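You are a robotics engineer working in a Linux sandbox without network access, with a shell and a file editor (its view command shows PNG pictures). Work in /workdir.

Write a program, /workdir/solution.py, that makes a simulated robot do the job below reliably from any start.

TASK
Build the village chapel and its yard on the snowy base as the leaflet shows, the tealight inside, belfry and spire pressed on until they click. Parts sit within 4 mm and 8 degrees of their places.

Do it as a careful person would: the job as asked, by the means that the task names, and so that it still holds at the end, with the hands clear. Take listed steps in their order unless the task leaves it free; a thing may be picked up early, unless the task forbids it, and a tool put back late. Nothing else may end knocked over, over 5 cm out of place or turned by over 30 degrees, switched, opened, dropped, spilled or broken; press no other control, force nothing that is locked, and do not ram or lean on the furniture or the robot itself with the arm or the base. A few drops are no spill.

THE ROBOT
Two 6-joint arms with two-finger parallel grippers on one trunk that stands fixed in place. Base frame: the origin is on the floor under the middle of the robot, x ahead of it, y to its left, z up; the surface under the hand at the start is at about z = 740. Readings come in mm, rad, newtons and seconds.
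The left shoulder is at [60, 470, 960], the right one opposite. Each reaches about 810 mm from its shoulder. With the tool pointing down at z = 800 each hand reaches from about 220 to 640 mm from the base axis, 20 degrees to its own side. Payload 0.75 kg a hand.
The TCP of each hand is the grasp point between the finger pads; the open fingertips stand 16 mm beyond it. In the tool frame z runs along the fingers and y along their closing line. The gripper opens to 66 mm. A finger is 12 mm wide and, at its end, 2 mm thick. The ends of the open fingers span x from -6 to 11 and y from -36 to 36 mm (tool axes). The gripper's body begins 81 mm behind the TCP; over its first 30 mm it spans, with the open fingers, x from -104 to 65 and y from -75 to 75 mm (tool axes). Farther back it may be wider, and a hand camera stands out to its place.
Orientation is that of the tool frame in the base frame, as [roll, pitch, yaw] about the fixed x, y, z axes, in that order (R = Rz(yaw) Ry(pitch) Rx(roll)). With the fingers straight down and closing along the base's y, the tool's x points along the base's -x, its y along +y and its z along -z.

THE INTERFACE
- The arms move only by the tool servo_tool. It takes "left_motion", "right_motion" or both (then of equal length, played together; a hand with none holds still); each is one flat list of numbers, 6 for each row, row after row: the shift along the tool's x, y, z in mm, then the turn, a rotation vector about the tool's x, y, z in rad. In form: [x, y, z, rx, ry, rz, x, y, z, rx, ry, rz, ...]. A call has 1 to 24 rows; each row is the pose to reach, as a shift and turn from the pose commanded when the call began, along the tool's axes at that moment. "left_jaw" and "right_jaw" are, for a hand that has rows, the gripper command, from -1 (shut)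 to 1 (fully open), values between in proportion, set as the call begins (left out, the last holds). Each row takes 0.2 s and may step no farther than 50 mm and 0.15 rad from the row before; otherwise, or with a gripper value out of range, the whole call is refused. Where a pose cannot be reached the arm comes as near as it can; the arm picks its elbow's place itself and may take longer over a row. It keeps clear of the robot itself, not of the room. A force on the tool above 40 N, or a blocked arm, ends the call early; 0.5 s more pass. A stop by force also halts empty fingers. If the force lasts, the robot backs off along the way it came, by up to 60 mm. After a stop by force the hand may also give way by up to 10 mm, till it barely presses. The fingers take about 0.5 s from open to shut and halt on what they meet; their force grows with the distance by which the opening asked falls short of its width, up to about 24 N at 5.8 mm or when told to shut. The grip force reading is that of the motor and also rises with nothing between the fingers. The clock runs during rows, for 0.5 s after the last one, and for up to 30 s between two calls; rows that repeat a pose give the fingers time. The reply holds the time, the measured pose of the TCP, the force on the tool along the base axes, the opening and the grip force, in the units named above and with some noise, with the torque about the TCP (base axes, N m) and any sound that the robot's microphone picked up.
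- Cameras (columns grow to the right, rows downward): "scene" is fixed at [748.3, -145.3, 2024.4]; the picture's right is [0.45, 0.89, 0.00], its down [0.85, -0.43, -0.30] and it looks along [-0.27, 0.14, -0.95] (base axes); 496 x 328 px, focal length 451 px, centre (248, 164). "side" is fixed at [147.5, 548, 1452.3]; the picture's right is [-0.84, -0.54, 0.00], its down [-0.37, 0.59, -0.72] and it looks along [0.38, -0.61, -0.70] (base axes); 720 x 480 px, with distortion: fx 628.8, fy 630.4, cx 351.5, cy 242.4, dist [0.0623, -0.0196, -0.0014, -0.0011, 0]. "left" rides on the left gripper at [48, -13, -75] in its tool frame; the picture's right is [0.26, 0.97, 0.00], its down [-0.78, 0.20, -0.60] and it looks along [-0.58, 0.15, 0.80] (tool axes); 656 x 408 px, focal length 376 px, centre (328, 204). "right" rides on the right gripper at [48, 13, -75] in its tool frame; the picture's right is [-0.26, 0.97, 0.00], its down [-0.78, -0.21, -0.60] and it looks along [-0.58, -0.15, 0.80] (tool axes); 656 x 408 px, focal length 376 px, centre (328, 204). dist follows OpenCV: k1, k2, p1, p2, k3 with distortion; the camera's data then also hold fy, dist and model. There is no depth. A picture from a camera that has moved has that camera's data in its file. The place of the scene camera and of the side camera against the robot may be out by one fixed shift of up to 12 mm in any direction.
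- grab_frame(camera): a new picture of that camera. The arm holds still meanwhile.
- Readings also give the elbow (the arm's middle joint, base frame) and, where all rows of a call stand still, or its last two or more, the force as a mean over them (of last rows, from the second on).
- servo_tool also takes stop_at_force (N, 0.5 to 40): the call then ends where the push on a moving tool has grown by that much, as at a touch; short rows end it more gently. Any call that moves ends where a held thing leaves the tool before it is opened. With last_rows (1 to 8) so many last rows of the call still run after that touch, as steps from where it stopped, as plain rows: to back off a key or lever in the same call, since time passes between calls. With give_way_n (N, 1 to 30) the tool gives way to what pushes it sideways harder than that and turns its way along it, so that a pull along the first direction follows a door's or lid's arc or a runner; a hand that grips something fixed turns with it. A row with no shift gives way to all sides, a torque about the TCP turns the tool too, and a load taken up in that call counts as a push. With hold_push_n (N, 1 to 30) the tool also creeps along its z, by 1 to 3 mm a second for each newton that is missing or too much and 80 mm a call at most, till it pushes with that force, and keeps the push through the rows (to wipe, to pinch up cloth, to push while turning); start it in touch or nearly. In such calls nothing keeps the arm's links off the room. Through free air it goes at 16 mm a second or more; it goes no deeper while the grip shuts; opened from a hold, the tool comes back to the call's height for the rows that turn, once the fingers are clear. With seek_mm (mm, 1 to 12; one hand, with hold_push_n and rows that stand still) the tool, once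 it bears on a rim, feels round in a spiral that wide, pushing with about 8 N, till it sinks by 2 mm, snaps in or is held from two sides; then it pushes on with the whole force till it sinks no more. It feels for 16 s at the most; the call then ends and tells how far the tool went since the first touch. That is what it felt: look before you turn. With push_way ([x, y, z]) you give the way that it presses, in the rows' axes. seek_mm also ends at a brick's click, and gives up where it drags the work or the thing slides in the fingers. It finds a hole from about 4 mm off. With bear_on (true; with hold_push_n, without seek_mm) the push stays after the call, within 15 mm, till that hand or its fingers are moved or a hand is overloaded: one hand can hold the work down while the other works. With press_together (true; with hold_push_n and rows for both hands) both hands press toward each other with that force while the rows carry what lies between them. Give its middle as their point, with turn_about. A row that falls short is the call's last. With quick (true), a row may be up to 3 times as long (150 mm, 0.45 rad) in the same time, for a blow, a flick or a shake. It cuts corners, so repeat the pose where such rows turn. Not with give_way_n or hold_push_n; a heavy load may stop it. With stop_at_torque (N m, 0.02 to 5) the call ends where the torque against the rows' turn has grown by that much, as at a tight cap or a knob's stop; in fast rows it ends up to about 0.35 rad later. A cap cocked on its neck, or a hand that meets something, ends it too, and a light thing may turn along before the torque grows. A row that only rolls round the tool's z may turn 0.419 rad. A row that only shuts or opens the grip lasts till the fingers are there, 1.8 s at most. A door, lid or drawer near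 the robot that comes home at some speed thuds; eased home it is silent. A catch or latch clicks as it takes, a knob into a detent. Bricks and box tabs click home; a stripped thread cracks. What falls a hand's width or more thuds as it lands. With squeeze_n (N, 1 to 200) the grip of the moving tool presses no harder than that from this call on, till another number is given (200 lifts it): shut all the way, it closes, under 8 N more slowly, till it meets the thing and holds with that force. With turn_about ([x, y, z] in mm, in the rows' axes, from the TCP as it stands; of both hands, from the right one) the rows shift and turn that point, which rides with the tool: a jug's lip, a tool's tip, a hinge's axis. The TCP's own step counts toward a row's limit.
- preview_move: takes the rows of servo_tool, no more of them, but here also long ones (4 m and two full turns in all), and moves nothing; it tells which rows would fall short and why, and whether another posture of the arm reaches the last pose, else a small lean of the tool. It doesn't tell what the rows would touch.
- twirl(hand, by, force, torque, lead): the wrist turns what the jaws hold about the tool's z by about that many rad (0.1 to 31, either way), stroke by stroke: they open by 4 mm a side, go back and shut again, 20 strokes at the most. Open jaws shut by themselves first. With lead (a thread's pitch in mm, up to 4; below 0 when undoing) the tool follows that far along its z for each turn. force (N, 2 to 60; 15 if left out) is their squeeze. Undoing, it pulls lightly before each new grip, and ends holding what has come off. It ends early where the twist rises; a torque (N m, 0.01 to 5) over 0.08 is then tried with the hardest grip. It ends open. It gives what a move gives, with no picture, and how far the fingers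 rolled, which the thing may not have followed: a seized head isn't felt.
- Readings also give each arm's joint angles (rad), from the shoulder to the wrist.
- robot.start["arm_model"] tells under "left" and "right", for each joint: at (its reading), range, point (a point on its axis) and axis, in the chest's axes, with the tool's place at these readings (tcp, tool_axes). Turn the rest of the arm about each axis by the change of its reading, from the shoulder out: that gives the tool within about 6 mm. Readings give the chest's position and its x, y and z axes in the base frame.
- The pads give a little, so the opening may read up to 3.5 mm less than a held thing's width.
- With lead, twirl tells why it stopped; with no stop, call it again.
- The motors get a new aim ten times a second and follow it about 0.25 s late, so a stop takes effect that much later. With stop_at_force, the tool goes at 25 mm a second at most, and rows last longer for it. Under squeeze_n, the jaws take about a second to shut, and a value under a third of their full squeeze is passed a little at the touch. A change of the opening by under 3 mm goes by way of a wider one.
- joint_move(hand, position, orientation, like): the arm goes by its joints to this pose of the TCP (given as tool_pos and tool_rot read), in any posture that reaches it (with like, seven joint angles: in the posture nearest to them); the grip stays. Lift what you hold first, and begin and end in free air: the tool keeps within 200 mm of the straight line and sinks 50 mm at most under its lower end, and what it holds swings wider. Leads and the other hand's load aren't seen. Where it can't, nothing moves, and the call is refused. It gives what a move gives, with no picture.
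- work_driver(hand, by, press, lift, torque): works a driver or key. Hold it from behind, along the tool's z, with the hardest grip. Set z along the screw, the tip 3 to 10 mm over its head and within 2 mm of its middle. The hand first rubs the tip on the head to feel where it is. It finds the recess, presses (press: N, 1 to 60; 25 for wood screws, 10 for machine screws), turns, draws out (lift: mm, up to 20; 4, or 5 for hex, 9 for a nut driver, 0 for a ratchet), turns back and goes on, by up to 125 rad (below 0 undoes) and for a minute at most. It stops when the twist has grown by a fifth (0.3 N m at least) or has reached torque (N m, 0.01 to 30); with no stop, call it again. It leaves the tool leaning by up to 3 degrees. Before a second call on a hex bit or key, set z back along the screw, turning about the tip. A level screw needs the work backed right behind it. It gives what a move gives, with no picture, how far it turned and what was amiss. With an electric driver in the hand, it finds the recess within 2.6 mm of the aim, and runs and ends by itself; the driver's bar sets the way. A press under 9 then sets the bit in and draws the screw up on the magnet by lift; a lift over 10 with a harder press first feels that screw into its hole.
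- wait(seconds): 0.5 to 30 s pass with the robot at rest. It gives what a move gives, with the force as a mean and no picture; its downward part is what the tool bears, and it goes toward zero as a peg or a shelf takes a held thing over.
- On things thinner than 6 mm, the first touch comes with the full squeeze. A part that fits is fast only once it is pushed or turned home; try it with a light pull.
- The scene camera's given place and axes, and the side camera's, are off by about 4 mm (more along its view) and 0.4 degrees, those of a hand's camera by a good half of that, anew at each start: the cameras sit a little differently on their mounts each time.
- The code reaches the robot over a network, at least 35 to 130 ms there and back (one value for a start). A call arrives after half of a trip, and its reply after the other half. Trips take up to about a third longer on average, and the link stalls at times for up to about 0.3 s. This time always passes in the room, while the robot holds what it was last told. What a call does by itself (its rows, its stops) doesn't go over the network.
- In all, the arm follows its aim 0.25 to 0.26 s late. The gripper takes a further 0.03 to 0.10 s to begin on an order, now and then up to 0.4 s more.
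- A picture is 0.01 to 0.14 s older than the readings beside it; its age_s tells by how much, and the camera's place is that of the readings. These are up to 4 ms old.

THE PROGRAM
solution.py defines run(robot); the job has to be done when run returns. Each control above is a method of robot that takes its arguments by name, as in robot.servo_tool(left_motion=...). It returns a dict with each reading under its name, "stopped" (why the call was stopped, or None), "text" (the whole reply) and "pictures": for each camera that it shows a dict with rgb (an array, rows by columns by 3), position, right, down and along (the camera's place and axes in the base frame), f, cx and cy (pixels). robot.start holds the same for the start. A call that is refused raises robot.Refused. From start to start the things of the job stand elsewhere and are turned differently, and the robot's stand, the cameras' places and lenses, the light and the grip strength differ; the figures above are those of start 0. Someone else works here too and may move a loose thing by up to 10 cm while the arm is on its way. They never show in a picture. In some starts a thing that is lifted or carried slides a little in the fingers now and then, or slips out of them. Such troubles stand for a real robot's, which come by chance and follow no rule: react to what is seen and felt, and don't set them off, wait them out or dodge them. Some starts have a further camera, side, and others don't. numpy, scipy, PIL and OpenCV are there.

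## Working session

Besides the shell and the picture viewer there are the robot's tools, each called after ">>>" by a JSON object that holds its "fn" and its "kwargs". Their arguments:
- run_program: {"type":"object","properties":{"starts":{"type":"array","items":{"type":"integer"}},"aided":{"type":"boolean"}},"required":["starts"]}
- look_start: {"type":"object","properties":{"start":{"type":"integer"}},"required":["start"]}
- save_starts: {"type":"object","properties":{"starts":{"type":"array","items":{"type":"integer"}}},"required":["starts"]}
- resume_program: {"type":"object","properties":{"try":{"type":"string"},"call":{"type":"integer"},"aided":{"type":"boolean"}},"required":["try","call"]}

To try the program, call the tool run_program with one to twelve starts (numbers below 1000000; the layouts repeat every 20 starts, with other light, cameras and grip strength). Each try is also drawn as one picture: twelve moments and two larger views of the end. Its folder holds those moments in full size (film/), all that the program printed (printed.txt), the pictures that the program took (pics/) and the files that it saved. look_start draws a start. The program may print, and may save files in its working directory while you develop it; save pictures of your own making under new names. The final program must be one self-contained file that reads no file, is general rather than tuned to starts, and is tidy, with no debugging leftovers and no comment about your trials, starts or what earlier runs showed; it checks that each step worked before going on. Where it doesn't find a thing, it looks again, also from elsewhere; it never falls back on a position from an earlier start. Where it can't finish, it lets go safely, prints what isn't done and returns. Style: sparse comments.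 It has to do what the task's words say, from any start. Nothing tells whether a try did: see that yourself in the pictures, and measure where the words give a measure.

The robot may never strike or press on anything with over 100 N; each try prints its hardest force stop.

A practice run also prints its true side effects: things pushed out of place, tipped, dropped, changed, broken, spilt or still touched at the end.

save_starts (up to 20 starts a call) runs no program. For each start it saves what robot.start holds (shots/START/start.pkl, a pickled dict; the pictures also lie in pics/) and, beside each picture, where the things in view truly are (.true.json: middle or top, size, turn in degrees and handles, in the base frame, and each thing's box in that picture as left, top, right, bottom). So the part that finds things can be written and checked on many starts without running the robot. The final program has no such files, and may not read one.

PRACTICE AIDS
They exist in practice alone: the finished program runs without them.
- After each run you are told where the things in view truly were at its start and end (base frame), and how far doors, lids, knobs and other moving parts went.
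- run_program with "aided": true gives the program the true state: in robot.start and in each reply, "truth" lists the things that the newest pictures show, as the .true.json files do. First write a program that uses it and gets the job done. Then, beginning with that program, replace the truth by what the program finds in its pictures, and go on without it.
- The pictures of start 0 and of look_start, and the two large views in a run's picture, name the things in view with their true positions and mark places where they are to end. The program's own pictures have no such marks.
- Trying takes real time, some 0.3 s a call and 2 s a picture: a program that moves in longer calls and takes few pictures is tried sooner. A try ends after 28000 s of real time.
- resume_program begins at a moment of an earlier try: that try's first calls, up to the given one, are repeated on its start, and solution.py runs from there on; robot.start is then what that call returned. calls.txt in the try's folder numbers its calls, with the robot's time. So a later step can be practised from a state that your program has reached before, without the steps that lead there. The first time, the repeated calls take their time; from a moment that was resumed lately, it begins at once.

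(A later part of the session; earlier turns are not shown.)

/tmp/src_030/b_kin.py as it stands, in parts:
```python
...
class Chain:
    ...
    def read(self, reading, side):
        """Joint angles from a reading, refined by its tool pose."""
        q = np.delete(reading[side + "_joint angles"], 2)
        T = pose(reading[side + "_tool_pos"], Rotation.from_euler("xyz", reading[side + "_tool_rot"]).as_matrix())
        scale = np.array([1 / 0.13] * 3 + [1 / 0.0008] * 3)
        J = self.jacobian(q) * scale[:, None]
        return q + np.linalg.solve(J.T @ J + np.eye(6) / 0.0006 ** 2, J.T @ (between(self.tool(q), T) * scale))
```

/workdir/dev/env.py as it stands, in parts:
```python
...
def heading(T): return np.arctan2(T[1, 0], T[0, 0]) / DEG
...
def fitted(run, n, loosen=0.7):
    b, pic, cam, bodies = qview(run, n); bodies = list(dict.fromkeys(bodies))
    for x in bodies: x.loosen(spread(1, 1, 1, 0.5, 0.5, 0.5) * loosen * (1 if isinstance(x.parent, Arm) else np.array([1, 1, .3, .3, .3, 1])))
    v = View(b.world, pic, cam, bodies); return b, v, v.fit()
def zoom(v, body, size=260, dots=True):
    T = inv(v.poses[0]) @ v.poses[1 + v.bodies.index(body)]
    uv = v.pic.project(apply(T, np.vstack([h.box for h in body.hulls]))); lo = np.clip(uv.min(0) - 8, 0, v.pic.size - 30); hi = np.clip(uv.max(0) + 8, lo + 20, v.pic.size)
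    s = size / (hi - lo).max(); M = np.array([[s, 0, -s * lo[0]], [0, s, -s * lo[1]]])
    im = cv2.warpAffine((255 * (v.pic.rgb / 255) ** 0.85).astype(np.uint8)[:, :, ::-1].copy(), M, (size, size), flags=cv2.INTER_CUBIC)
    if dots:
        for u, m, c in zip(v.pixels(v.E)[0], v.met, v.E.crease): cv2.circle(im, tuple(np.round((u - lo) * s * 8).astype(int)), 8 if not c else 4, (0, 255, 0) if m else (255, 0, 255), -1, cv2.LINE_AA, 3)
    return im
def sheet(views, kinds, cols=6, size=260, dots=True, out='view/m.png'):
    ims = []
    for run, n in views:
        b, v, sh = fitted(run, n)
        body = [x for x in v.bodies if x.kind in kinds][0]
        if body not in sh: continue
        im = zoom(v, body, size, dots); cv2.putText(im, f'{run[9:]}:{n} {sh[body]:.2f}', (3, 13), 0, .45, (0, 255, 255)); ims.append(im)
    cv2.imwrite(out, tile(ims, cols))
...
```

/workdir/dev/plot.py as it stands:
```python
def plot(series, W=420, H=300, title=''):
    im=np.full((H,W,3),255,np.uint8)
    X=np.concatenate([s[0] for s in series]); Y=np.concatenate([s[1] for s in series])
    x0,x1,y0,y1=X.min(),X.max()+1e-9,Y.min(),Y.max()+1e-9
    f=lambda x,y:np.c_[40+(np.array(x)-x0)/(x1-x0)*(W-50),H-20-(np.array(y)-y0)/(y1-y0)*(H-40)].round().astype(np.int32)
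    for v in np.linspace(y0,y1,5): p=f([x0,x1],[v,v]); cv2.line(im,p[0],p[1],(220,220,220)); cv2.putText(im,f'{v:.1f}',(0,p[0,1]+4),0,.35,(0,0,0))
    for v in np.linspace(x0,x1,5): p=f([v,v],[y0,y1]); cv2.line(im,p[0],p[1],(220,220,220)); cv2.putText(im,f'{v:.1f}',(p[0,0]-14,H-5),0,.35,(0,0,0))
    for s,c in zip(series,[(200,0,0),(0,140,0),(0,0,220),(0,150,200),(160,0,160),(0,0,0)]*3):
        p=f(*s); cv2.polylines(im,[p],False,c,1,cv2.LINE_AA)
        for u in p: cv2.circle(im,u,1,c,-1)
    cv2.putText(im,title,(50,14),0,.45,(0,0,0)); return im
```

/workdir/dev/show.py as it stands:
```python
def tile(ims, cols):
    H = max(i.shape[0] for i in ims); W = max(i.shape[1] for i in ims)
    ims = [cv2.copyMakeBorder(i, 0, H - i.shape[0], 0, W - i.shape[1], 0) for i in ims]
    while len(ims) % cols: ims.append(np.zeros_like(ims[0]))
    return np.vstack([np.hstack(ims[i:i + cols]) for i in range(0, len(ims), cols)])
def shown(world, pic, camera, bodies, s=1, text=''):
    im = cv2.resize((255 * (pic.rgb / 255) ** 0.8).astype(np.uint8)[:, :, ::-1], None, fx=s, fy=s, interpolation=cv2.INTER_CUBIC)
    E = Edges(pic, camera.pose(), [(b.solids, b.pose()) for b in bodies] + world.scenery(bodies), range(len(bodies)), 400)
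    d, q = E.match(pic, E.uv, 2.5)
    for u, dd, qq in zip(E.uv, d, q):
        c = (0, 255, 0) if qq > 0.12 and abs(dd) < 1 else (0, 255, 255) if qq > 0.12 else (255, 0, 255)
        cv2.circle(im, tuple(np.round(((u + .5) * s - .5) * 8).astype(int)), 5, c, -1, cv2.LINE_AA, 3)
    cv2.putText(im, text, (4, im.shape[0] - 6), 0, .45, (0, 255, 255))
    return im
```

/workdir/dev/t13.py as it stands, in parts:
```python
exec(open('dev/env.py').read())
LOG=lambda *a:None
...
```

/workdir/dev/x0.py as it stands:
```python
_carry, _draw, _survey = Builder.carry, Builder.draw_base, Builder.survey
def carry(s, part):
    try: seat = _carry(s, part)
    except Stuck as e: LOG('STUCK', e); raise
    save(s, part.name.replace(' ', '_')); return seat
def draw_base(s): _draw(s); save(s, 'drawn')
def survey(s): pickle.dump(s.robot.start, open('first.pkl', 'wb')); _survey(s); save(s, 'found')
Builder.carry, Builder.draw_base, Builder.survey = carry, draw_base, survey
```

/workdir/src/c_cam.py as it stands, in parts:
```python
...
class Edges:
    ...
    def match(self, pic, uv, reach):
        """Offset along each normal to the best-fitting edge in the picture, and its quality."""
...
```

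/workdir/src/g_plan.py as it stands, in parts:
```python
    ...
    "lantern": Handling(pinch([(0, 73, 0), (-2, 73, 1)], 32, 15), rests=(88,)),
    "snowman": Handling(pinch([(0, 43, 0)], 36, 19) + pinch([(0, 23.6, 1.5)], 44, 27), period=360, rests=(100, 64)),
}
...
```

```bash
cd /workdir && cat src/f_arm.py src/c_cam.py
```

```text
# ---------------------------------------------------------------- arms

ARM_DOUBT = np.r_[0.02, 0.02, 0.025, 0.05, 0.045, 0.05, 7, 7, 4]
SLACK = spread(0.5, 0.5, 0.5, 0.12, 0.12, 0.12)
PLAY = np.array([3.0, 21.0, 8.0, 2.2, 3.5, 4.5]) / 1000
JITTER = spread(0.45, 0.45, 0.45, 0.16, 0.16, 0.16)
OPEN = 66.0


def limb_frame(a, b, side):
    z = (b - a) / norm(b - a)
    return pose(a, np.array([np.cross(side, z), side, z]).T)


class Arm:
    """One arm: where it truly is, and how to bring it somewhere in spite of its friction."""

    def __init__(self, world, robot, side):
        self.world, self.robot, self.side, self.chain = world, robot, side, Chain(side)
        world.arms[side] = self
        self.cols = world.allot(self, 15)
        self.error = np.zeros(15)  # joint offsets, shift of the shoulder, slack at the tool
        world.P[self.cols, self.cols] = np.diag(np.r_[ARM_DOUBT, SLACK] ** 2)
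        mount = turn(EZ, 15 * self.chain.sign) @ pose((50, 0, -75)) @ turn(EY, -37) @ turn(EZ, 90)
        self.camera = Frame(world, "camera", self, mount, spread(2.2, 2.2, 2.2, 0.25, 0.25, 0.25))
        self.fingers, self.palm = [Finger(self, 1), Finger(self, -1)], palm_hulls(self.chain.sign)
        self.clouds = [np.vstack([h.cloud(step) for h, step in hulls]) for hulls in (
            zip(FINGERS[0], (4.5, 8)), [(h, 14) for h in self.palm], [(LIMBS[0], 35)], [(LIMBS[1], 25)])]
        self.q = self.chain.read(robot.start, side)
        self.command, self.grip, self.caution = self.q.copy(), None, 45
        self.friction = np.r_[np.zeros(6), PLAY]  # middles and half widths of the joints' dead bands
        self.friction_doubt = np.diag(np.r_[0.002, 0.008, 0.008, 0.002, 0.003, 0.002, 0.2 * PLAY] ** 2)
        self.sample = Picture(robot.start["pictures"][side])
        self.note(robot.start)

    def known(self):
        return True

    def state(self):
        return self.error

    def correct(self, state, d):
        self.error, self.now = state + d, None

    def pose(self, q=None):
        if q is not None:
            return pose(self.error[6:9]) @ nudge(self.chain.tool(q + self.error[:6]), self.error[9:])
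        if self.now is None:
            self.now = self.pose(self.q)
        return self.now

    def jacobian(self):
        J = np.zeros((6, len(self.world.P)))
        J[:, self.cols] = np.c_[self.chain.jacobian(self.q + self.error[:6]),
                                np.vstack([self.pose()[:3, :3].T, np.zeros((3, 3))]), np.eye(6)]
        return J

    def solve(self, T, near=None):
        """The readings at which the tool is truly at T, or None."""
        q = self.chain.solve(pose(-self.error[6:9]) @ T @ inv(nudge(np.eye(4), self.error[9:])), near)
        if q is None:
            return None
        within = np.clip(q - self.error[:6], Q_LOW, Q_HIGH)
        return within if norm(within + self.error[:6] - q) < 0.012 else None

    def links(self, q):
        _, points, axes = self.chain.joints(q + self.error[:6])
        points = points + self.error[6:9]
        return limb_frame(points[1], points[2], axes[1]), limb_frame(points[2], points[4], axes[2])

    def limbs(self):
        return [(self.palm, self.pose())] + [([h], T) for h, T in zip(LIMBS, self.links(self.q))]

    def other(self):
        return self.world.arms[SIDES[self.side == "left"]]

    def note(self, reading):
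        q = self.chain.read(reading, self.side)
        keep = min(0.975, np.exp(-norm(q - self.q) / 0.5))
        k = slice(self.cols.start + 9, self.cols.stop)
        self.world.P[k] *= keep
        self.world.P[:, k] *= keep
        self.world.P[k, k] += np.diag((1 - keep ** 2) * SLACK ** 2)
        self.error = self.error * np.r_[np.ones(9), np.full(6, keep)]
        self.q, self.now = q, None
        self.gap = reading[self.side + "_finger_gap"]

    def heard(self, reply):
        for arm in self.world.arms.values():
            arm.note(reply)
        self.reply = reply
        self.world.sounds += str(reply.get("heard", ""))

    def anchor(self):
        """Make the commanded pose a known one."""
        T = self.chain.tool(self.q + self.middle(self.q))
        reply = self.robot.joint_move(hand=self.side, position=T[:3, 3].tolist(),
                                      orientation=Rotation.from_matrix(T[:3, :3]).as_euler("xyz").tolist(),
                                      like=np.insert(self.q, 2, 0).tolist())
        self.command = self.q + self.middle(self.q)
        self.heard(reply)

    def send(self, commands, jaw=None, **options):
        """Command these joint angles in turn; False if the robot stopped short."""
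        rows = []
        for a, b in zip([self.command] + commands, commands):
            pace = np.array([self.chain.jacobian(a + (b - a) * s) @ (b - a) for s in np.linspace(0, 1, 5)])
            n = int(max(norm(pace[:, :3]).max() / 45, norm(pace[:, 3:]).max() / 0.13, abs(b - a).max() / 0.2)) + 1
            rows += [a + (b - a) * (i + 1) / n for i in range(n)]
        if jaw is not None:
            options[self.side + "_jaw"] = float(np.clip(jaw / 33 - 1, -1, 1))
        for i in range(0, len(rows), 24):
            T = self.chain.tool(self.command)
            motion = np.ravel([between(T, self.chain.tool(q)) for q in rows[i:i + 24]])
            self.heard(self.robot.servo_tool(**{self.side + "_motion": motion.tolist()}, **options))
            self.command = rows[i:i + 24][-1]
            if self.reply["stopped"]:
                self.command = self.q.copy()
                self.friction_doubt[:6, :6] += np.eye(6) * 0.01 ** 2
                return False
        return True

    def middle(self, q):
        """How far the command must lie off these angles, at the middle of the dead bands."""
        lever = norm(self.chain.tool(q)[:2, 3] - self.chain.shoulder[:2])
        return self.friction[:6] + np.array([0, -0.038 * (lever - 200), 0.017 * (lever - 320), 0, 0, 0]) / 1000

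    def jitter(self):
        """Covariance of the scatter in the motors' aims."""
        A = np.linalg.pinv(self.chain.jacobian(self.q)) * JITTER
        return A @ A.T + np.eye(6) * 0.0007 ** 2

    def aims(self, path):
        """Commands that take the joints along a path, and how far each turns in its last direction."""
        least, last, run, commands = 0.4 * np.sqrt(np.diag(self.jitter())), self.q, np.zeros(6), []
        for q in path:
            turns = abs(q - last) > least
            run = np.where(turns, q - last + run * (run * (q - last) > 0), run)
            last = np.where(turns, q, last)
            commands.append(q + self.middle(q) + np.sign(run) * self.friction[6:])
        return commands, run

    def follow(self, path, free=True, **options):
        before, (commands, run) = self.q, self.aims(path)
        if not self.send(commands + commands[-1:], **options):
            return False
        moved = min(norm(self.q - before), 0.6)
        self.friction_doubt[:6, :6] += np.diag((0.0002 + moved * np.array([2, 14, 12, 3, 4, 3]) / 1000) ** 2)
        self.friction_doubt[:6, :6] += 0.02 * self.jitter()
        k = np.flatnonzero(abs(run) > 1.3 * np.sqrt(np.diag(self.jitter())))
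        if free and len(k):
            H, P = np.c_[np.eye(6), np.diag(np.sign(run))][k], self.friction_doubt
            gain = P @ H.T @ np.linalg.inv(H @ P @ H.T + self.jitter()[np.ix_(k, k)])
            self.friction = self.friction + gain @ (path[-1] - self.q)[k]
            self.friction[6:] = np.clip(self.friction[6:], 0.3 * PLAY, 1.8 * PLAY)
            self.friction_doubt = P - gain @ H @ P
        return True

    def line(self, T, step, start=None):
        """Readings along the straight way to T, or None."""
        start = self.pose() if start is None else start
        d = between(start, T)
        n = int(max(norm(d[:3]) / step, norm(d[3:]) / (step / 250))) + 1
        path = [self.q]
        for i in range(n):
            path.append(self.solve(nudge(start, d * (i + 1) / n), path[-1]))
            if path[-1] is None:
                return None
        return path[1:]

    def slide(self, T, step=12, **options):
        path = self.line(T, step)
        return path is not None and self.follow(path, **options)

    def settle(self, T, within=0.7, tries=3, point=np.zeros(3)):
        """Bring the tool to T, till a point of it is that near to where it should be."""
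        for _ in range(tries):
            d = between(self.pose(), T)
            if norm(d[:3] + np.cross(d[3:], point)) < within and norm(d[3:]) < within / 80:
                return True
            if not self.slide(T):
                return False
        return True

    def ease(self):
        """Stop pushing."""
        return self.send([self.q + self.middle(self.q)] * 2)

    def set_jaw(self, gap, **options):
        return self.send([self.q + self.middle(self.q)] * 4, jaw=gap, **options)

    def picture(self):
        reply = self.robot.grab_frame(camera=self.side)
        self.world.sounds += str(reply.get("heard", ""))
        return Picture(reply["pictures"][self.side])


# ---------------------------------------------------------------- pictures

PAINTS = [  # usual colour, and the spread of its red/green, blue/green and brightness, in logarithms
    ((128, 128, 128), (1, 1, 1)),
    ((30, 30, 30), (0.1, 0.1, 0.5)),
    ((98, 61, 53), (0.11, 0.07, 0.4)),
    ((175, 172, 160), (0.06, 0.07, 0.28)),
    ((58, 56, 51), (0.08, 0.08, 0.5)),
    ((116, 108, 91), (0.06, 0.07, 0.27)),
    ((130, 95, 57), (0.1, 0.13, 0.5)),
    ((42, 41, 56), (0.09, 0.16, 0.45)),
    ((135, 100, 38), (0.11, 0.26, 0.45)),
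    ((135, 128, 114), (0.07, 0.08, 0.42)),
    ((110, 35, 30), (0.25, 0.1, 0.4)),
    ((28, 26, 23), (0.1, 0.09, 0.48)),
    ((33, 42, 28), (0.15, 0.13, 0.5)),
    ((83, 66, 35), (0.09, 0.19, 0.52)),
    ((103, 99, 90), (0.07, 0.07, 0.36)),
    ((108, 97, 83), (0.09, 0.09, 0.45)),
    ((160, 152, 134), (0.06, 0.07, 0.35)),
    ((24, 22, 19), (0.09, 0.1, 0.55))]
(ANY, HIDDEN, TABLE, SNOW, HOLE, STONE, WOOD, BLUE, GOLD, WHITE, RED, BLACK, GREEN, TINSEL, SHADE, WAX, PAPER,
 FINGER) = range(len(PAINTS))


def log_colour(rgb):
    L = np.log(np.maximum(rgb, 0) + 12.0)
    return np.stack([L[..., 0] - L[..., 1], L[..., 2] - L[..., 1], L.mean(-1)], -1)


PAINT_MEAN = log_colour(np.array([rgb for rgb, _ in PAINTS], float))
PAINT_SPREAD = np.array([spread for _, spread in PAINTS])


class Picture:
    def __init__(self, data):
        rgb, self.f, self.c = data["rgb"], float(data["f"]), np.array([data["cx"], data["cy"]], float) - 0.5
        if data.get("dist") is not None:
            K = np.array([[self.f, 0, self.c[0]], [0, data.get("fy", self.f), self.c[1]], [0, 0, 1]])
            plain = K.copy()
            plain[1, 1] = self.f
            rgb = cv2.undistort(np.ascontiguousarray(rgb), K, np.array(data["dist"], float), None, plain)
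        self.rgb = np.ascontiguousarray(rgb, np.float32)
        self.soft = cv2.GaussianBlur(self.rgb, (0, 0), 2.0)
        self.size = np.array(rgb.shape[1::-1])
        u, _, v = np.linalg.svd(np.array([data["right"], data["down"], data["along"]], float).T)
        self.T = pose(data["position"], u @ v)
        self.cast, self.maps = np.zeros(3), {}

    def project(self, Xc):
        return self.f * Xc[..., :2] / np.maximum(Xc[..., 2:], 1e-3) + self.c

    def rays(self, uv):
        return np.c_[(uv - self.c) / self.f, np.ones(len(uv))]

    def sample(self, uv, soft):
        x, y = np.moveaxis(uv.astype(np.float32), -1, 0)
        return np.where(soft[:, None, None], *(cv2.remap(rgb, x, y, cv2.INTER_LINEAR, borderMode=cv2.BORDER_REPLICATE)
                                               for rgb in (self.soft, self.rgb)))

    def within(self, uv, rim=3):
        return ((uv > rim) & (uv < self.size - 1 - rim)).all(-1)

    def trace(self, T, items, uv):
        """Depth, paint, item and face that the model shows at these pixels of a camera at T."""
        D = self.rays(uv)
        down = D @ T[2, :3]
        depth = np.where(down < -1e-3, (TABLE_Z - T[2, 3]) / np.minimum(down, -1e-3), 1e5)
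        x, y = T[:2, 3:] + T[:2, :3] @ D.T * depth
        paint = np.where((x > 250) & (x < 800) & (y > -320) & (y < 275), TABLE, ANY)
        item, face = np.full(len(uv), -1), np.zeros(len(uv), int)
        back = inv(T)
        for i, (solids, where) in enumerate(items):
            for j, solid in enumerate(solids):
                M = back @ where @ solid.frame
                box = apply(M, solid.box)
                if box[:, 2].max() < 5:
                    continue
                k = np.arange(len(uv))
                if box[:, 2].min() > 1:
                    box = self.project(box)
                    k = np.flatnonzero(((uv >= box.min(0)) & (uv <= box.max(0))).all(1))
                if len(k):
                    t, p, f = solid.cast(-M[:3, 3] @ M[:3, :3], D[k] @ M[:3, :3])
                    hit = t < depth[k]
                    k = k[hit]
                    depth[k], paint[k], item[k], face[k] = t[hit], p[hit], i, f[hit] + 100 * j
        return depth, paint, item, face

    def likeness(self, rgb, paint):
        """From 0 to 1: how well these colours go with these paints."""
        d = (log_colour(rgb) - self.cast - PAINT_MEAN[paint]) / PAINT_SPREAD[paint]
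        return np.where(paint == ANY, 0.5, (1 + (d * d).sum(-1) / 6) ** -2.5)

    def paint_map(self, paint):
        if paint not in self.maps:
            like = self.likeness(cv2.GaussianBlur(self.rgb, (0, 0), 1.0), np.array(paint)) ** 0.5
            self.maps[paint] = np.pad(like.astype(np.float32)[1:-1, 1:-1], 1)
        return self.maps[paint]

    def discount(self, T, items):
        """Change the paint maps: what the model explains counts as table, and only the rest as other paints."""
        xs, ys = (np.arange(0, n, 4) + 1.5 for n in self.size)
        paints = self.trace(T, items, lattice(xs, ys))[1].reshape(len(xs), -1).T
        paints[paints == ANY] = TABLE
        masks = {p: cv2.dilate(np.float32(paints == p), np.ones((3, 3))) for p in np.unique(paints)}
        usual = np.max([cv2.resize(mask, tuple(self.size)) * np.maximum(self.paint_map(p), p in (HIDDEN, PAPER))
                        for p, mask in masks.items()], 0)
        self.maps = {p: usual if p in (ANY, TABLE) else self.paint_map(p) * (1 - usual) for p in range(len(PAINTS))}


class Edges:
    """The model's edge points that a camera should see, with the paints on their two sides."""

    def __init__(self, pic, T, items, wanted, most=260):
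        back = inv(T)
        X, way, owner = [np.zeros((0, 3))], [np.zeros((0, 3))], [np.zeros(0, int)]
        for i in wanted:
            solids, where = items[i]
            for solid in solids:
                x, w = solid.edges(apply(inv(where @ solid.frame), T[:3, 3]))
                X.append(apply(solid.frame, x))
                way.append(w @ solid.frame[:3, :3].T)
                owner.append(np.full(len(x), i))
        X, way, owner = np.vstack(X), np.vstack(way), np.concatenate(owner)
        M = np.array([back @ where for _, where in items])[owner]
        Xc = np.einsum("nij,nj->ni", M[:, :3, :3], X) + M[:, :3, 3]
        uv = pic.project(Xc)
        t = pic.project(Xc + 0.1 * np.einsum("nij,nj->ni", M[:, :3, :3], way)) - uv
        k = np.flatnonzero((Xc[:, 2] > 25) & pic.within(uv) & (norm(t) * Xc[:, 2] > 0.025 * pic.f))
        k = k[pic.trace(T, items, uv[k])[0] > Xc[k, 2] - 0.7]
        n = t[k, ::-1] * [-1, 1] / norm(t[k])[:, None]
        depth, paint, item, face = (a.reshape(4, -1) for a in pic.trace(
            T, items, np.vstack([uv[k] + s * n for s in (-0.6, 0.6, -2.2, 2.2)])))
        good = (paint[0] == paint[2]) & (paint[1] == paint[3]) & (paint != HIDDEN).all(0)
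        own = item[:2] == owner[k]
        good &= (own | (depth[:2] > Xc[k, 2] - 3)).all(0) & own.any(0)
        crease = paint[0] == paint[1]
        good &= ~crease | (((face[0] != face[1]) | (item[0] != item[1])) & (face[0] == face[2]) & (face[1] == face[3]))
        for i in wanted:
            mine = np.flatnonzero(good & (owner[k] == i))
            if len(mine) > most:
                good[mine] = False
                good[mine[np.linspace(0, len(mine) - 1, most).astype(int)]] = True
        self.index = k = k[good]
        self.X, self.owner, self.uv = X[k], owner[k], uv[k]
        self.paint, self.crease = paint[:2, good], crease[good]
        self.bristly = np.isin(self.paint, (GREEN, TINSEL)).any(0)
        self.grain = np.maximum(1, 0.55 * pic.f / Xc[k, 2] * self.bristly)  # pixels that count as one
        self.n, self.across = n[good] * self.grain[:, None], n[good] / self.grain[:, None]

    def match(self, pic, uv, reach):
        """Offset along each normal to the best-fitting edge in the picture, and its quality."""
        if not len(uv):
            return np.zeros(0), np.zeros(0)
        half = int(np.ceil(2 * np.max(reach))) + 5
        s = np.arange(-half, half + 1) / 2
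        line = uv[:, None] + s[:, None] * self.n[:, None]
        side = (self.n[:, ::-1] * [0.8, -0.8])[:, None]
        rgb = sum(pic.sample(line + i * side, self.grain > 1.7) for i in (-1, 0, 1)) / 3
        step = norm(rgb[:, 6:-4] - rgb[:, 4:-6])
        wide = norm(rgb[:, 7:-3] - rgb[:, 3:-7])
        slope = step + 0.5 * wide
        lo, hi = rgb[:, 1:-9], rgb[:, 9:-1]
        contrast = norm(hi - lo) / (norm(hi + lo) / 2 + 30)
        a, b = self.paint[:, :, None]
        right = pic.likeness(lo, a) * pic.likeness(hi, b)
        wrong = pic.likeness(lo, b) * pic.likeness(hi, a)
        quality = right ** 0.35 * np.minimum(2 * right / (right + wrong + 1e-9), 1) * contrast / (contrast + 0.12)
        peak = np.zeros(slope.shape, bool)
        peak[:, 1:-1] = (slope[:, 1:-1] >= slope[:, :-2]) & (slope[:, 1:-1] > slope[:, 2:]) & (slope[:, 1:-1] > 7)
        peak &= slope > 0.6 * cv2.dilate(slope, np.ones((1, 9), np.uint8))
        s = s[5:-5] / np.reshape(reach, (-1, 1))
        j = np.argmax(quality * peak * (abs(s) <= 1) * (1 - 0.5 * s * s), 1)
        i = np.arange(len(j))
        found = quality[i, j] * peak[i, j]
        j = np.clip(j, 1, slope.shape[1] - 2)
        y0, y1, y2 = slope[i, j - 1], slope[i, j], slope[i, j + 1]
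        return (j + 5 - half + np.clip(0.5 * (y0 - y2) / (y0 - 2 * y1 + y2 - 1e-9), -1, 1)) / 2, found

    def agreement(self, pic, Xc, ways, grid, gap=2.2):
        """How well the paints change across the edges, for each shift of the points by grid times ways."""
        k = np.flatnonzero(~self.crease)
        k = k[np.linspace(0, len(k) - 1, min(len(k), 130)).astype(int)]
        score, grid = np.zeros(len(grid), np.float32), grid.astype(np.float32)
        for i in k:
            uv = pic.project(grid @ ways[i].T.astype(np.float32) + Xc[i].astype(np.float32))
            (x0, y0), (x1, y1) = (np.clip(uv + 0.5 + s * gap * self.n[i], 0, pic.size - 1).astype(int).T for s in (-1, 1))
            a, b = (pic.paint_map(p) for p in self.paint[:, i])
            score += np.maximum(a[y0, x0] * b[y1, x1] - b[y0, x0] * a[y1, x1], 0)
        return score / max(len(k), 1)
```

```bash
cd /workdir && sed -i 's/pinch(\[(0, 23.6, 1.5)\], 44, 27)/pinch([(0, 23.6, 3)], 44, 27)/' src/g_plan.py && grep -n snowman src/g_plan.py && dev/mk.sh dev/x0.py && df -h /workdir | tail -1 && du -sh runs
```

```text
161:    "snowman": Handling(pinch([(0, 43, 0)], 36, 19) + pinch([(0, 23.6, 3)], 44, 27), period=360, rests=(100, 64)),
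/dev/vda        252G   14G   68G  17% /
12G	runs
```

>>> {"fn": "run_program", "kwargs": {"starts": [27,28,31,32,35,39]}}

```text
start 27: the program ran to its end; ended at 1096 s after 693 calls; force stops 0; side effects: none; picture: runs/033_start27/film.png
truly, at the start (base frame, mm): snowy base middle [532.0, -24.0, 750.0], turned -92.0 degrees; battery tealight middle [301.0, -204.0, 761.0], turned -63.0 degrees; door gable middle [544.0, 199.0, 804.0], turned -90.0 degrees; window gable middle [583.0, 199.0, 804.0], turned -90.0 degrees; chapel wall middle [466.0, 199.0, 778.0], turned -90.0 degrees; chapel wall middle [505.0, 199.0, 778.0], turned -90.0 degrees; snowy roof middle [581.0, -237.0, 784.0], turned -87.0 degrees; picket fence middle [310.0, 200.0, 766.0], turned -90.0 degrees; picket fence middle [349.0, 200.0, 766.0], turned -90.0 degrees; picket fence middle [388.0, 200.0, 766.0], turned -90.0 degrees; picket fence middle [427.0, 199.0, 766.0], turned -90.0 degrees; snowman middle [385.0, 27.0, 776.0], turned -91.0 degrees; brush tree middle [384.0, -33.0, 781.0], turned -91.0 degrees; brush tree middle [383.0, -93.0, 781.0], turned -91.0 degrees; street lantern middle [382.0, -153.0, 790.0], turned -91.0 degrees; tall brush tree middle [382.0, -213.0, 796.0], turned -91.0 degrees
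truly, at the end (base frame, mm): snowy base middle [511.0, -10.0, 750.0], turned -90.0 degrees; battery tealight middle [536.0, 10.0, 770.0], turned 88.0 degrees; door gable middle [499.0, 9.0, 807.0], turned -90.0 degrees; window gable middle [573.0, 10.0, 807.0], turned -90.0 degrees; chapel wall middle [536.0, -28.0, 792.0], turned 1.0 degrees; chapel wall middle [536.0, 46.0, 792.0], turned 1.0 degrees; snowy roof middle [536.0, 10.0, 849.0], turned -89.0 degrees; picket fence middle [468.0, -123.0, 769.0], turned 180.0 degrees; picket fence middle [429.0, -50.0, 769.0], turned 90.0 degrees; picket fence middle [428.0, 61.0, 769.0], turned 90.0 degrees; picket fence middle [469.0, 103.0, 769.0], turned 0.0 degrees; snowman middle [471.0, -60.0, 779.0], turned -89.0 degrees; brush tree middle [576.0, 96.0, 784.0], turned -180.0 degrees; brush tree middle [527.0, -106.0, 784.0], turned 0.0 degrees; street lantern middle [465.0, 61.0, 793.0], turned -45.0 degrees; tall brush tree middle [579.0, -90.0, 799.0], turned -120.0 degrees
The chapel and its yard are built.

start 28: the program ran to its end; ended at 1122 s after 707 calls; force stops 0; side effects: none; picture: runs/033_start28/film.png
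truly, at the start (base frame, mm): snowy base middle [474.0, -25.0, 750.0], turned -86.0 degrees; battery tealight middle [384.0, -282.0, 761.0], turned -99.0 degrees; door gable middle [528.0, 209.0, 804.0], turned -85.0 degrees; window gable middle [567.0, 212.0, 804.0], turned -85.0 degrees; chapel wall middle [450.0, 203.0, 778.0], turned -85.0 degrees; chapel wall middle [489.0, 206.0, 778.0], turned -85.0 degrees; snowy roof middle [573.0, -248.0, 784.0], turned -90.0 degrees; picket fence middle [295.0, 190.0, 766.0], turned -85.0 degrees; picket fence middle [334.0, 193.0, 766.0], turned -85.0 degrees; picket fence middle [373.0, 196.0, 766.0], turned -85.0 degrees; picket fence middle [412.0, 199.0, 766.0], turned -85.0 degrees; snowman middle [304.0, 63.0, 776.0], turned -91.0 degrees; brush tree middle [303.0, 3.0, 781.0], turned -91.0 degrees; brush tree middle [302.0, -57.0, 781.0], turned -91.0 degrees; street lantern middle [301.0, -117.0, 790.0], turned -91.0 degrees; tall brush tree middle [300.0, -177.0, 796.0], turned -91.0 degrees
truly, at the end (base frame, mm): snowy base middle [475.0, -24.0, 750.0], turned -86.0 degrees; battery tealight middle [500.0, -2.0, 770.0], turned 24.0 degrees; door gable middle [463.0, -5.0, 807.0], turned -86.0 degrees; window gable middle [537.0, 0.0, 807.0], turned -86.0 degrees; chapel wall middle [502.0, -40.0, 792.0], turned 4.0 degrees; chapel wall middle [497.0, 34.0, 792.0], turned 4.0 degrees; snowy roof middle [502.0, -2.0, 850.0], turned -85.0 degrees; picket fence middle [442.0, -140.0, 769.0], turned -176.0 degrees; picket fence middle [397.0, -70.0, 769.0], turned -86.0 degrees; picket fence middle [389.0, 41.0, 769.0], turned -86.0 degrees; picket fence middle [426.0, 85.0, 769.0], turned 4.0 degrees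; snowman middle [439.0, -77.0, 779.0], turned -86.0 degrees; brush tree middle [533.0, 86.0, 784.0], turned 169.0 degrees; brush tree middle [498.0, -119.0, 784.0], turned 94.0 degrees; street lantern middle [425.0, 44.0, 793.0], turned -13.0 degrees; tall brush tree middle [549.0, -99.0, 799.0], turned -161.0 degrees
The chapel and its yard are built.

start 31: the program ran to its end; ended at 981 s after 640 calls; force stops 0; side effects: none; picture: runs/033_start31/film.png
truly, at the start (base frame, mm): snowy base middle [478.0, -6.0, 750.0], turned -91.0 degrees; battery tealight middle [348.0, -295.0, 761.0], turned -92.0 degrees; door gable middle [560.0, 202.0, 804.0], turned -94.0 degrees; window gable middle [599.0, 199.0, 804.0], turned -94.0 degrees; chapel wall middle [482.0, 207.0, 778.0], turned -94.0 degrees; chapel wall middle [521.0, 204.0, 778.0], turned -94.0 degrees; snowy roof middle [587.0, -238.0, 784.0], turned -95.0 degrees; picket fence middle [327.0, 218.0, 766.0], turned -94.0 degrees; picket fence middle [366.0, 216.0, 766.0], turned -94.0 degrees; picket fence middle [404.0, 213.0, 766.0], turned -94.0 degrees; picket fence middle [443.0, 210.0, 766.0], turned -94.0 degrees; snowman middle [295.0, 78.0, 776.0], turned -91.0 degrees; brush tree middle [294.0, 18.0, 781.0], turned -91.0 degrees; brush tree middle [293.0, -42.0, 781.0], turned -91.0 degrees; street lantern middle [292.0, -102.0, 790.0], turned -91.0 degrees; tall brush tree middle [291.0, -162.0, 796.0], turned -91.0 degrees
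truly, at the end (base frame, mm): snowy base middle [478.0, -6.0, 750.0], turned -91.0 degrees; battery tealight middle [504.0, 14.0, 770.0], turned 153.0 degrees; door gable middle [467.0, 14.0, 807.0], turned -91.0 degrees; window gable middle [541.0, 14.0, 807.0], turned -91.0 degrees; chapel wall middle [504.0, -23.0, 792.0], turned -1.0 degrees; chapel wall middle [505.0, 51.0, 792.0], turned -1.0 degrees; snowy roof middle [506.0, 14.0, 850.0], turned -90.0 degrees; picket fence middle [435.0, -118.0, 769.0], turned 179.0 degrees; picket fence middle [396.0, -44.0, 769.0], turned -91.0 degrees; picket fence middle [398.0, 68.0, 769.0], turned -91.0 degrees; picket fence middle [439.0, 108.0, 769.0], turned 0.0 degrees; snowman middle [438.0, -55.0, 779.0], turned -91.0 degrees; brush tree middle [545.0, 99.0, 784.0], turned 74.0 degrees; brush tree middle [493.0, -102.0, 784.0], turned 89.0 degrees; street lantern middle [434.0, 67.0, 793.0], turned -16.0 degrees; tall brush tree middle [545.0, -87.0, 799.0], turned -151.0 degrees
The chapel and its yard are built.

start 32: the program ran to its end; ended at 1038 s after 670 calls; force stops 0; side effects: none; picture: runs/033_start32/film.png
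truly, at the start (base frame, mm): snowy base middle [484.0, -24.0, 750.0], turned -100.0 degrees; battery tealight middle [373.0, -230.0, 761.0], turned -82.0 degrees; door gable middle [546.0, 193.0, 804.0], turned -90.0 degrees; window gable middle [585.0, 192.0, 804.0], turned -90.0 degrees; chapel wall middle [468.0, 193.0, 778.0], turned -90.0 degrees; chapel wall middle [507.0, 193.0, 778.0], turned -90.0 degrees; snowy roof middle [573.0, -248.0, 784.0], turned -90.0 degrees; picket fence middle [312.0, 195.0, 766.0], turned -90.0 degrees; picket fence middle [351.0, 194.0, 766.0], turned -90.0 degrees; picket fence middle [390.0, 194.0, 766.0], turned -90.0 degrees; picket fence middle [429.0, 194.0, 766.0], turned -90.0 degrees; snowman middle [320.0, 90.0, 776.0], turned -89.0 degrees; brush tree middle [321.0, 30.0, 781.0], turned -89.0 degrees; brush tree middle [323.0, -30.0, 781.0], turned -89.0 degrees; street lantern middle [324.0, -90.0, 790.0], turned -89.0 degrees; tall brush tree middle [326.0, -150.0, 796.0], turned -89.0 degrees
truly, at the end (base frame, mm): snowy base middle [468.0, -11.0, 750.0], turned -101.0 degrees; battery tealight middle [497.0, 5.0, 770.0], turned -121.0 degrees; door gable middle [460.0, 11.0, 807.0], turned -101.0 degrees; window gable middle [533.0, -3.0, 807.0], turned -101.0 degrees; chapel wall middle [490.0, -32.0, 792.0], turned 169.0 degrees; chapel wall middle [504.0, 40.0, 792.0], turned -11.0 degrees; snowy roof middle [498.0, 4.0, 850.0], turned -101.0 degrees; picket fence middle [405.0, -114.0, 769.0], turned 169.0 degrees; picket fence middle [380.0, -35.0, 769.0], turned -101.0 degrees; picket fence middle [401.0, 75.0, 769.0], turned 79.0 degrees; picket fence middle [448.0, 108.0, 769.0], turned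 -11.0 degrees; snowman middle [419.0, -52.0, 779.0], turned -101.0 degrees; brush tree middle [552.0, 81.0, 784.0], turned -71.0 degrees; brush tree middle [465.0, -108.0, 784.0], turned 94.0 degrees; street lantern middle [436.0, 68.0, 793.0], turned -26.0 degrees; tall brush tree middle [519.0, -102.0, 799.0], turned -101.0 degrees
The chapel and its yard are built.

start 35: the program ran to its end; ended at 1087 s after 692 calls; force stops 0; side effects: none; picture: runs/033_start35/film.png
truly, at the start (base frame, mm): snowy base middle [479.0, -35.0, 750.0], turned -91.0 degrees; battery tealight middle [370.0, -277.0, 761.0], turned -95.0 degrees; door gable middle [520.0, 214.0, 804.0], turned -89.0 degrees; window gable middle [559.0, 214.0, 804.0], turned -89.0 degrees; chapel wall middle [442.0, 213.0, 778.0], turned -89.0 degrees; chapel wall middle [481.0, 213.0, 778.0], turned -89.0 degrees; snowy roof middle [573.0, -248.0, 784.0], turned -90.0 degrees; picket fence middle [286.0, 211.0, 766.0], turned -89.0 degrees; picket fence middle [325.0, 212.0, 766.0], turned -89.0 degrees; picket fence middle [364.0, 212.0, 766.0], turned -89.0 degrees; picket fence middle [403.0, 213.0, 766.0], turned -89.0 degrees; snowman middle [313.0, 114.0, 776.0], turned -86.0 degrees; brush tree middle [317.0, 54.0, 781.0], turned -86.0 degrees; brush tree middle [321.0, -6.0, 781.0], turned -86.0 degrees; street lantern middle [326.0, -66.0, 790.0], turned -86.0 degrees; tall brush tree middle [330.0, -125.0, 796.0], turned -86.0 degrees
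truly, at the end (base frame, mm): snowy base middle [480.0, -36.0, 750.0], turned -91.0 degrees; battery tealight middle [506.0, -16.0, 770.0], turned 87.0 degrees; door gable middle [470.0, -15.0, 807.0], turned -91.0 degrees; window gable middle [544.0, -17.0, 807.0], turned -91.0 degrees; chapel wall middle [506.0, -53.0, 792.0], turned -1.0 degrees; chapel wall middle [507.0, 21.0, 792.0], turned -1.0 degrees; snowy roof middle [509.0, -16.0, 850.0], turned -92.0 degrees; picket fence middle [436.0, -148.0, 769.0], turned 179.0 degrees; picket fence middle [398.0, -73.0, 769.0], turned 89.0 degrees; picket fence middle [400.0, 38.0, 769.0], turned 88.0 degrees; picket fence middle [441.0, 78.0, 769.0], turned 179.0 degrees; snowman middle [439.0, -85.0, 779.0], turned -92.0 degrees; brush tree middle [548.0, 69.0, 784.0], turned 90.0 degrees; brush tree middle [494.0, -132.0, 784.0], turned -107.0 degrees; street lantern middle [436.0, 38.0, 793.0], turned -16.0 degrees; tall brush tree middle [547.0, -117.0, 799.0], turned -151.0 degrees
The chapel and its yard are built.

start 39: the program ran to its end; ended at 1125 s after 734 calls; force stops 0; side effects: none; picture: runs/033_start39/film.png
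truly, at the start (base frame, mm): snowy base middle [524.0, -17.0, 750.0], turned -90.0 degrees; battery tealight middle [368.0, -201.0, 761.0], turned -100.0 degrees; door gable middle [545.0, 201.0, 804.0], turned -93.0 degrees; window gable middle [584.0, 199.0, 804.0], turned -93.0 degrees; chapel wall middle [467.0, 205.0, 778.0], turned -93.0 degrees; chapel wall middle [506.0, 203.0, 778.0], turned -93.0 degrees; snowy roof middle [565.0, -238.0, 784.0], turned -93.0 degrees; picket fence middle [311.0, 214.0, 766.0], turned -93.0 degrees; picket fence middle [350.0, 212.0, 766.0], turned -93.0 degrees; picket fence middle [389.0, 210.0, 766.0], turned -93.0 degrees; picket fence middle [428.0, 207.0, 766.0], turned -93.0 degrees; snowman middle [293.0, 92.0, 776.0], turned -87.0 degrees; brush tree middle [296.0, 32.0, 781.0], turned -87.0 degrees; brush tree middle [299.0, -28.0, 781.0], turned -87.0 degrees; street lantern middle [302.0, -88.0, 790.0], turned -87.0 degrees; tall brush tree middle [305.0, -148.0, 796.0], turned -87.0 degrees
truly, at the end (base frame, mm): snowy base middle [511.0, -16.0, 750.0], turned -91.0 degrees; battery tealight middle [537.0, 4.0, 770.0], turned 168.0 degrees; door gable middle [500.0, 4.0, 807.0], turned -91.0 degrees; window gable middle [574.0, 3.0, 807.0], turned -91.0 degrees; chapel wall middle [536.0, -33.0, 792.0], turned -1.0 degrees; chapel wall middle [537.0, 40.0, 792.0], turned -1.0 degrees; snowy roof middle [538.0, 4.0, 849.0], turned -91.0 degrees; picket fence middle [468.0, -128.0, 769.0], turned 179.0 degrees; picket fence middle [429.0, -55.0, 769.0], turned 89.0 degrees; picket fence middle [430.0, 58.0, 769.0], turned 89.0 degrees; picket fence middle [471.0, 97.0, 769.0], turned 179.0 degrees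; snowman middle [471.0, -65.0, 779.0], turned -91.0 degrees; brush tree middle [578.0, 89.0, 784.0], turned 119.0 degrees; brush tree middle [526.0, -112.0, 784.0], turned 119.0 degrees; street lantern middle [466.0, 57.0, 793.0], turned -16.0 degrees; tall brush tree middle [578.0, -97.0, 799.0], turned 44.0 degrees
The chapel and its yard are built.
```

```bash
cd /workdir && python dev/sum.py 033 && for d in runs/033_*; do echo $d; grep -E "merits|PLACED belfry|PLAN belfry" $d/log.txt | grep -A3 -B0 "PLAN belfry" | cut -c1-150 | grep -v "^--" | head -5; grep "PLACED belfry" $d/log.txt; done
```

```text
033_start27 869s teal:1 door:1 wind:1 wall1:3+- wall2:7+. roof:0 <282 pivot [0.91 0.91 0.81 0.78 0.8 ] > <ROOF 2.94> belf:1 <ROOF 2.29> spir:2 tree1:1 tree2:1 tall:1 lant:1 snow:1 fenc1:2 fenc2:1 fenc3:1 fenc4:1
033_start28 906s teal:1 door:1 wind:1 wall1:19+. wall2:4+. roof:0 <303 pivot [0.91 0.79 0.77 0.77 0.91] > <ROOF 3.12> <ROOF 1.55> belf:1 <ROOF 2.89> <ROOF 1.95> spir:1+. tree1:3 tree2:1 tall:1 lant:1 snow:1 <576 pivot [0.85 0.36 0.86 0.76 0.33] > fenc1:1 fenc2:1 fenc3:1 fenc4:1
033_start31 780s teal:1 <91 pivot [0.87 0.08 0.89 0.86 0.03] > door:3 wind:1 wall1:2+- wall2:3+- roof:0 <247 pivot [0.72 0.88 0.89 0.89 0.78] > belf:1 spir:1+. tree1:1 tree2:1 tall:1+- lant:1 snow:1 <504 pivot [0.81 0.32 0.82 0.75 0.35] > fenc1:1 fenc2:1 fenc3:1 fenc4:1
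033_start32 844s teal:1 door:2 wind:1 wall1:3+- <209 pivot [0.91 0.08 0.93 0.85 0.2 ] > wall2:3+. roof:0 <276 pivot [0.74 0.9  0.9  0.88 0.75] > belf:1 spir:1+. tree1:1 tree2:1 tall:1 lant:1 snow:1 fenc1:1 fenc2:1 fenc3:2 fenc4:2
033_start35 841s <37 spot tealight 0.470097> teal:1 door:2 wind:4 wall1:3+. wall2:4+- roof:0 <ROOF 1.71> belf:1 spir:1+. tree1:1 tree2:1 tall:1 lant:1 snow:1 fenc1:1 fenc2:2 fenc3:1 fenc4:1
033_start39 924s teal:1 <113 pivot [0.62 0.11 0.21 0.63 0.48] > door:6 wind:1 wall1:2+- wall2:4+. roof:0 <313 pivot [0.82 0.92 0.92 0.93 0.75] > <ROOF 4.99> <ROOF 3.08> <ROOF 3.39> belf:2 spir:1+. tree1:1 tree2:1 tall:2 lant:1 snow:1 fenc1:1 fenc2:3 fenc3:1 fenc4:1
runs/033_start27
[279 336s] PLAN belfry right 1.14 roof [ 0.   0.  76.5] [ 0.  0. 17.] 28 40
[282 340s] merits [0.91 0.91 0.81 0.78 0.8 ] NOTE pivot
[282 341s] PLAN belfry right 1.14 roof [ 0.   0.  76.5] [ 0.  0. 17.] 28 35
[305 364s] merits [0.84 0.56 0.72 0.8  0.58] 
[315 373s] PLACED belfry [True, True] [ 0.08  0.02  0.49 -0.1   0.02  0.02]
[315 373s] PLACED belfry [True, True] [ 0.08  0.02  0.49 -0.1   0.02  0.02]
runs/033_start28
[300 350s] PLAN belfry right 0.85 roof [ 0.   0.  76.5] [ 0.  0. 17.] 28 25
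[303 354s] merits [0.91 0.79 0.77 0.77 0.91] NOTE pivot
[303 355s] PLAN belfry right 0.85 roof [ 0.   0.  76.5] [ 0.  0. 17.] 28 25
[325 378s] merits [0.88 0.47 0.62 0.8  0.35] 
[338 390s] PLACED belfry [True, True] [ 0.06 -0.03  0.4  -0.    0.08  0.02]
[338 390s] PLACED belfry [True, True] [ 0.06 -0.03  0.4  -0.    0.08  0.02]
runs/033_start31
[244 284s] PLAN belfry right 1.02 roof [ 0.   0.  76.5] [ 0. -0. 17.] 28 30
[247 287s] merits [0.72 0.88 0.89 0.89 0.78] NOTE pivot
[247 288s] PLAN belfry right 1.05 roof [ 0.   0.  76.5] [ 0. -0. 17.] 28 30
[269 311s] merits [0.91 0.29 0.85 0.78 0.32] 
[276 317s] PLACED belfry [True, True] [-0.01  0.04  0.39 -0.07  0.06 -0.01]
[276 317s] PLACED belfry [True, True] [-0.01  0.04  0.39 -0.07  0.06 -0.01]
runs/033_start32
[273 318s] PLAN belfry right 0.93 roof [ 0.   0.  76.5] [ 0.  0. 17.] 28 25
[276 322s] merits [0.74 0.9  0.9  0.88 0.75] NOTE pivot
[276 323s] PLAN belfry right 0.94 roof [ 0.   0.  76.5] [ 0.  0. 17.] 28 25
[298 348s] merits [0.88 0.34 0.5  0.7  0.36] 
[305 355s] PLACED belfry [True, True] [-0.14  0.06  0.65 -0.04  0.01  0.07]
[305 355s] PLACED belfry [True, True] [-0.14  0.06  0.65 -0.04  0.01  0.07]
runs/033_start35
[282 319s] PLAN belfry right 0.85 roof [ 0.   0.  76.5] [ 0.  0. 17.] 28 25
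[285 323s] merits [0.9  0.89 0.76 0.68 0.86] 
[285 324s] PLAN belfry right 0.85 roof [ 0.   0.  76.5] [ 0.  0. 17.] 28 25
[307 346s] merits [0.86 0.41 0.53 0.75 0.33] 
[317 354s] PLACED belfry [True, True] [0.09 0.01 0.48 0.05 0.03 0.01]
[317 354s] PLACED belfry [True, True] [0.09 0.01 0.48 0.05 0.03 0.01]
runs/033_start39
[310 361s] PLAN belfry right 1.3 roof [ 0.   0.  76.5] [ 0.  0. 17.] 28 30
[313 364s] merits [0.82 0.92 0.92 0.93 0.75] NOTE pivot
[313 365s] PLAN belfry right 1.39 roof [ 0.   0.  76.5] [ 0.  0. 17.] 28 30
[336 387s] merits [0.87 0.44 0.61 0.79 0.41] 
[352 402s] PLACED belfry [True, True] [ 0.12  0.1   0.5   0.01 -0.04 -0.01]
[352 402s] PLACED belfry [True, True] [ 0.12  0.1   0.5   0.01 -0.04 -0.01]
```

View /workdir/runs/033_start27/film.png

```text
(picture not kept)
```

```bash
cd /workdir && cat > dev/t14.py <<'EOF'
exec(open('dev/env.py').read())
LOG=lambda *a:None
ims=[]
for d in sorted(glob.glob('runs/033_*')):
    L=open(d+'/log.txt').read().splitlines()
    for name,key in (('belfry','PLACED belfry'),('lantern','PLACED lantern')):
        n=int(re.match(r'\[(\d+)',[l for l in L if key in l][0])[1])
        for m in (n-1,n):
            b,v,sh=fitted(d[5:],m,0.2); p=b.world[name]
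            im=zoom(v,p,210,dots=(name=='belfry')); cv2.putText(im,f'{d[-2:]} {sh.get(p,0):.2f} {heading(p.T):.0f}',(3,13),0,.45,(0,255,255)); ims.append((name,im))
cv2.imwrite('view/m.png',tile([i for n,i in ims if n=='belfry']+[i for n,i in ims if n!='belfry'],6))
EOF
python dev/t14.py
```

```text
(no output)
```

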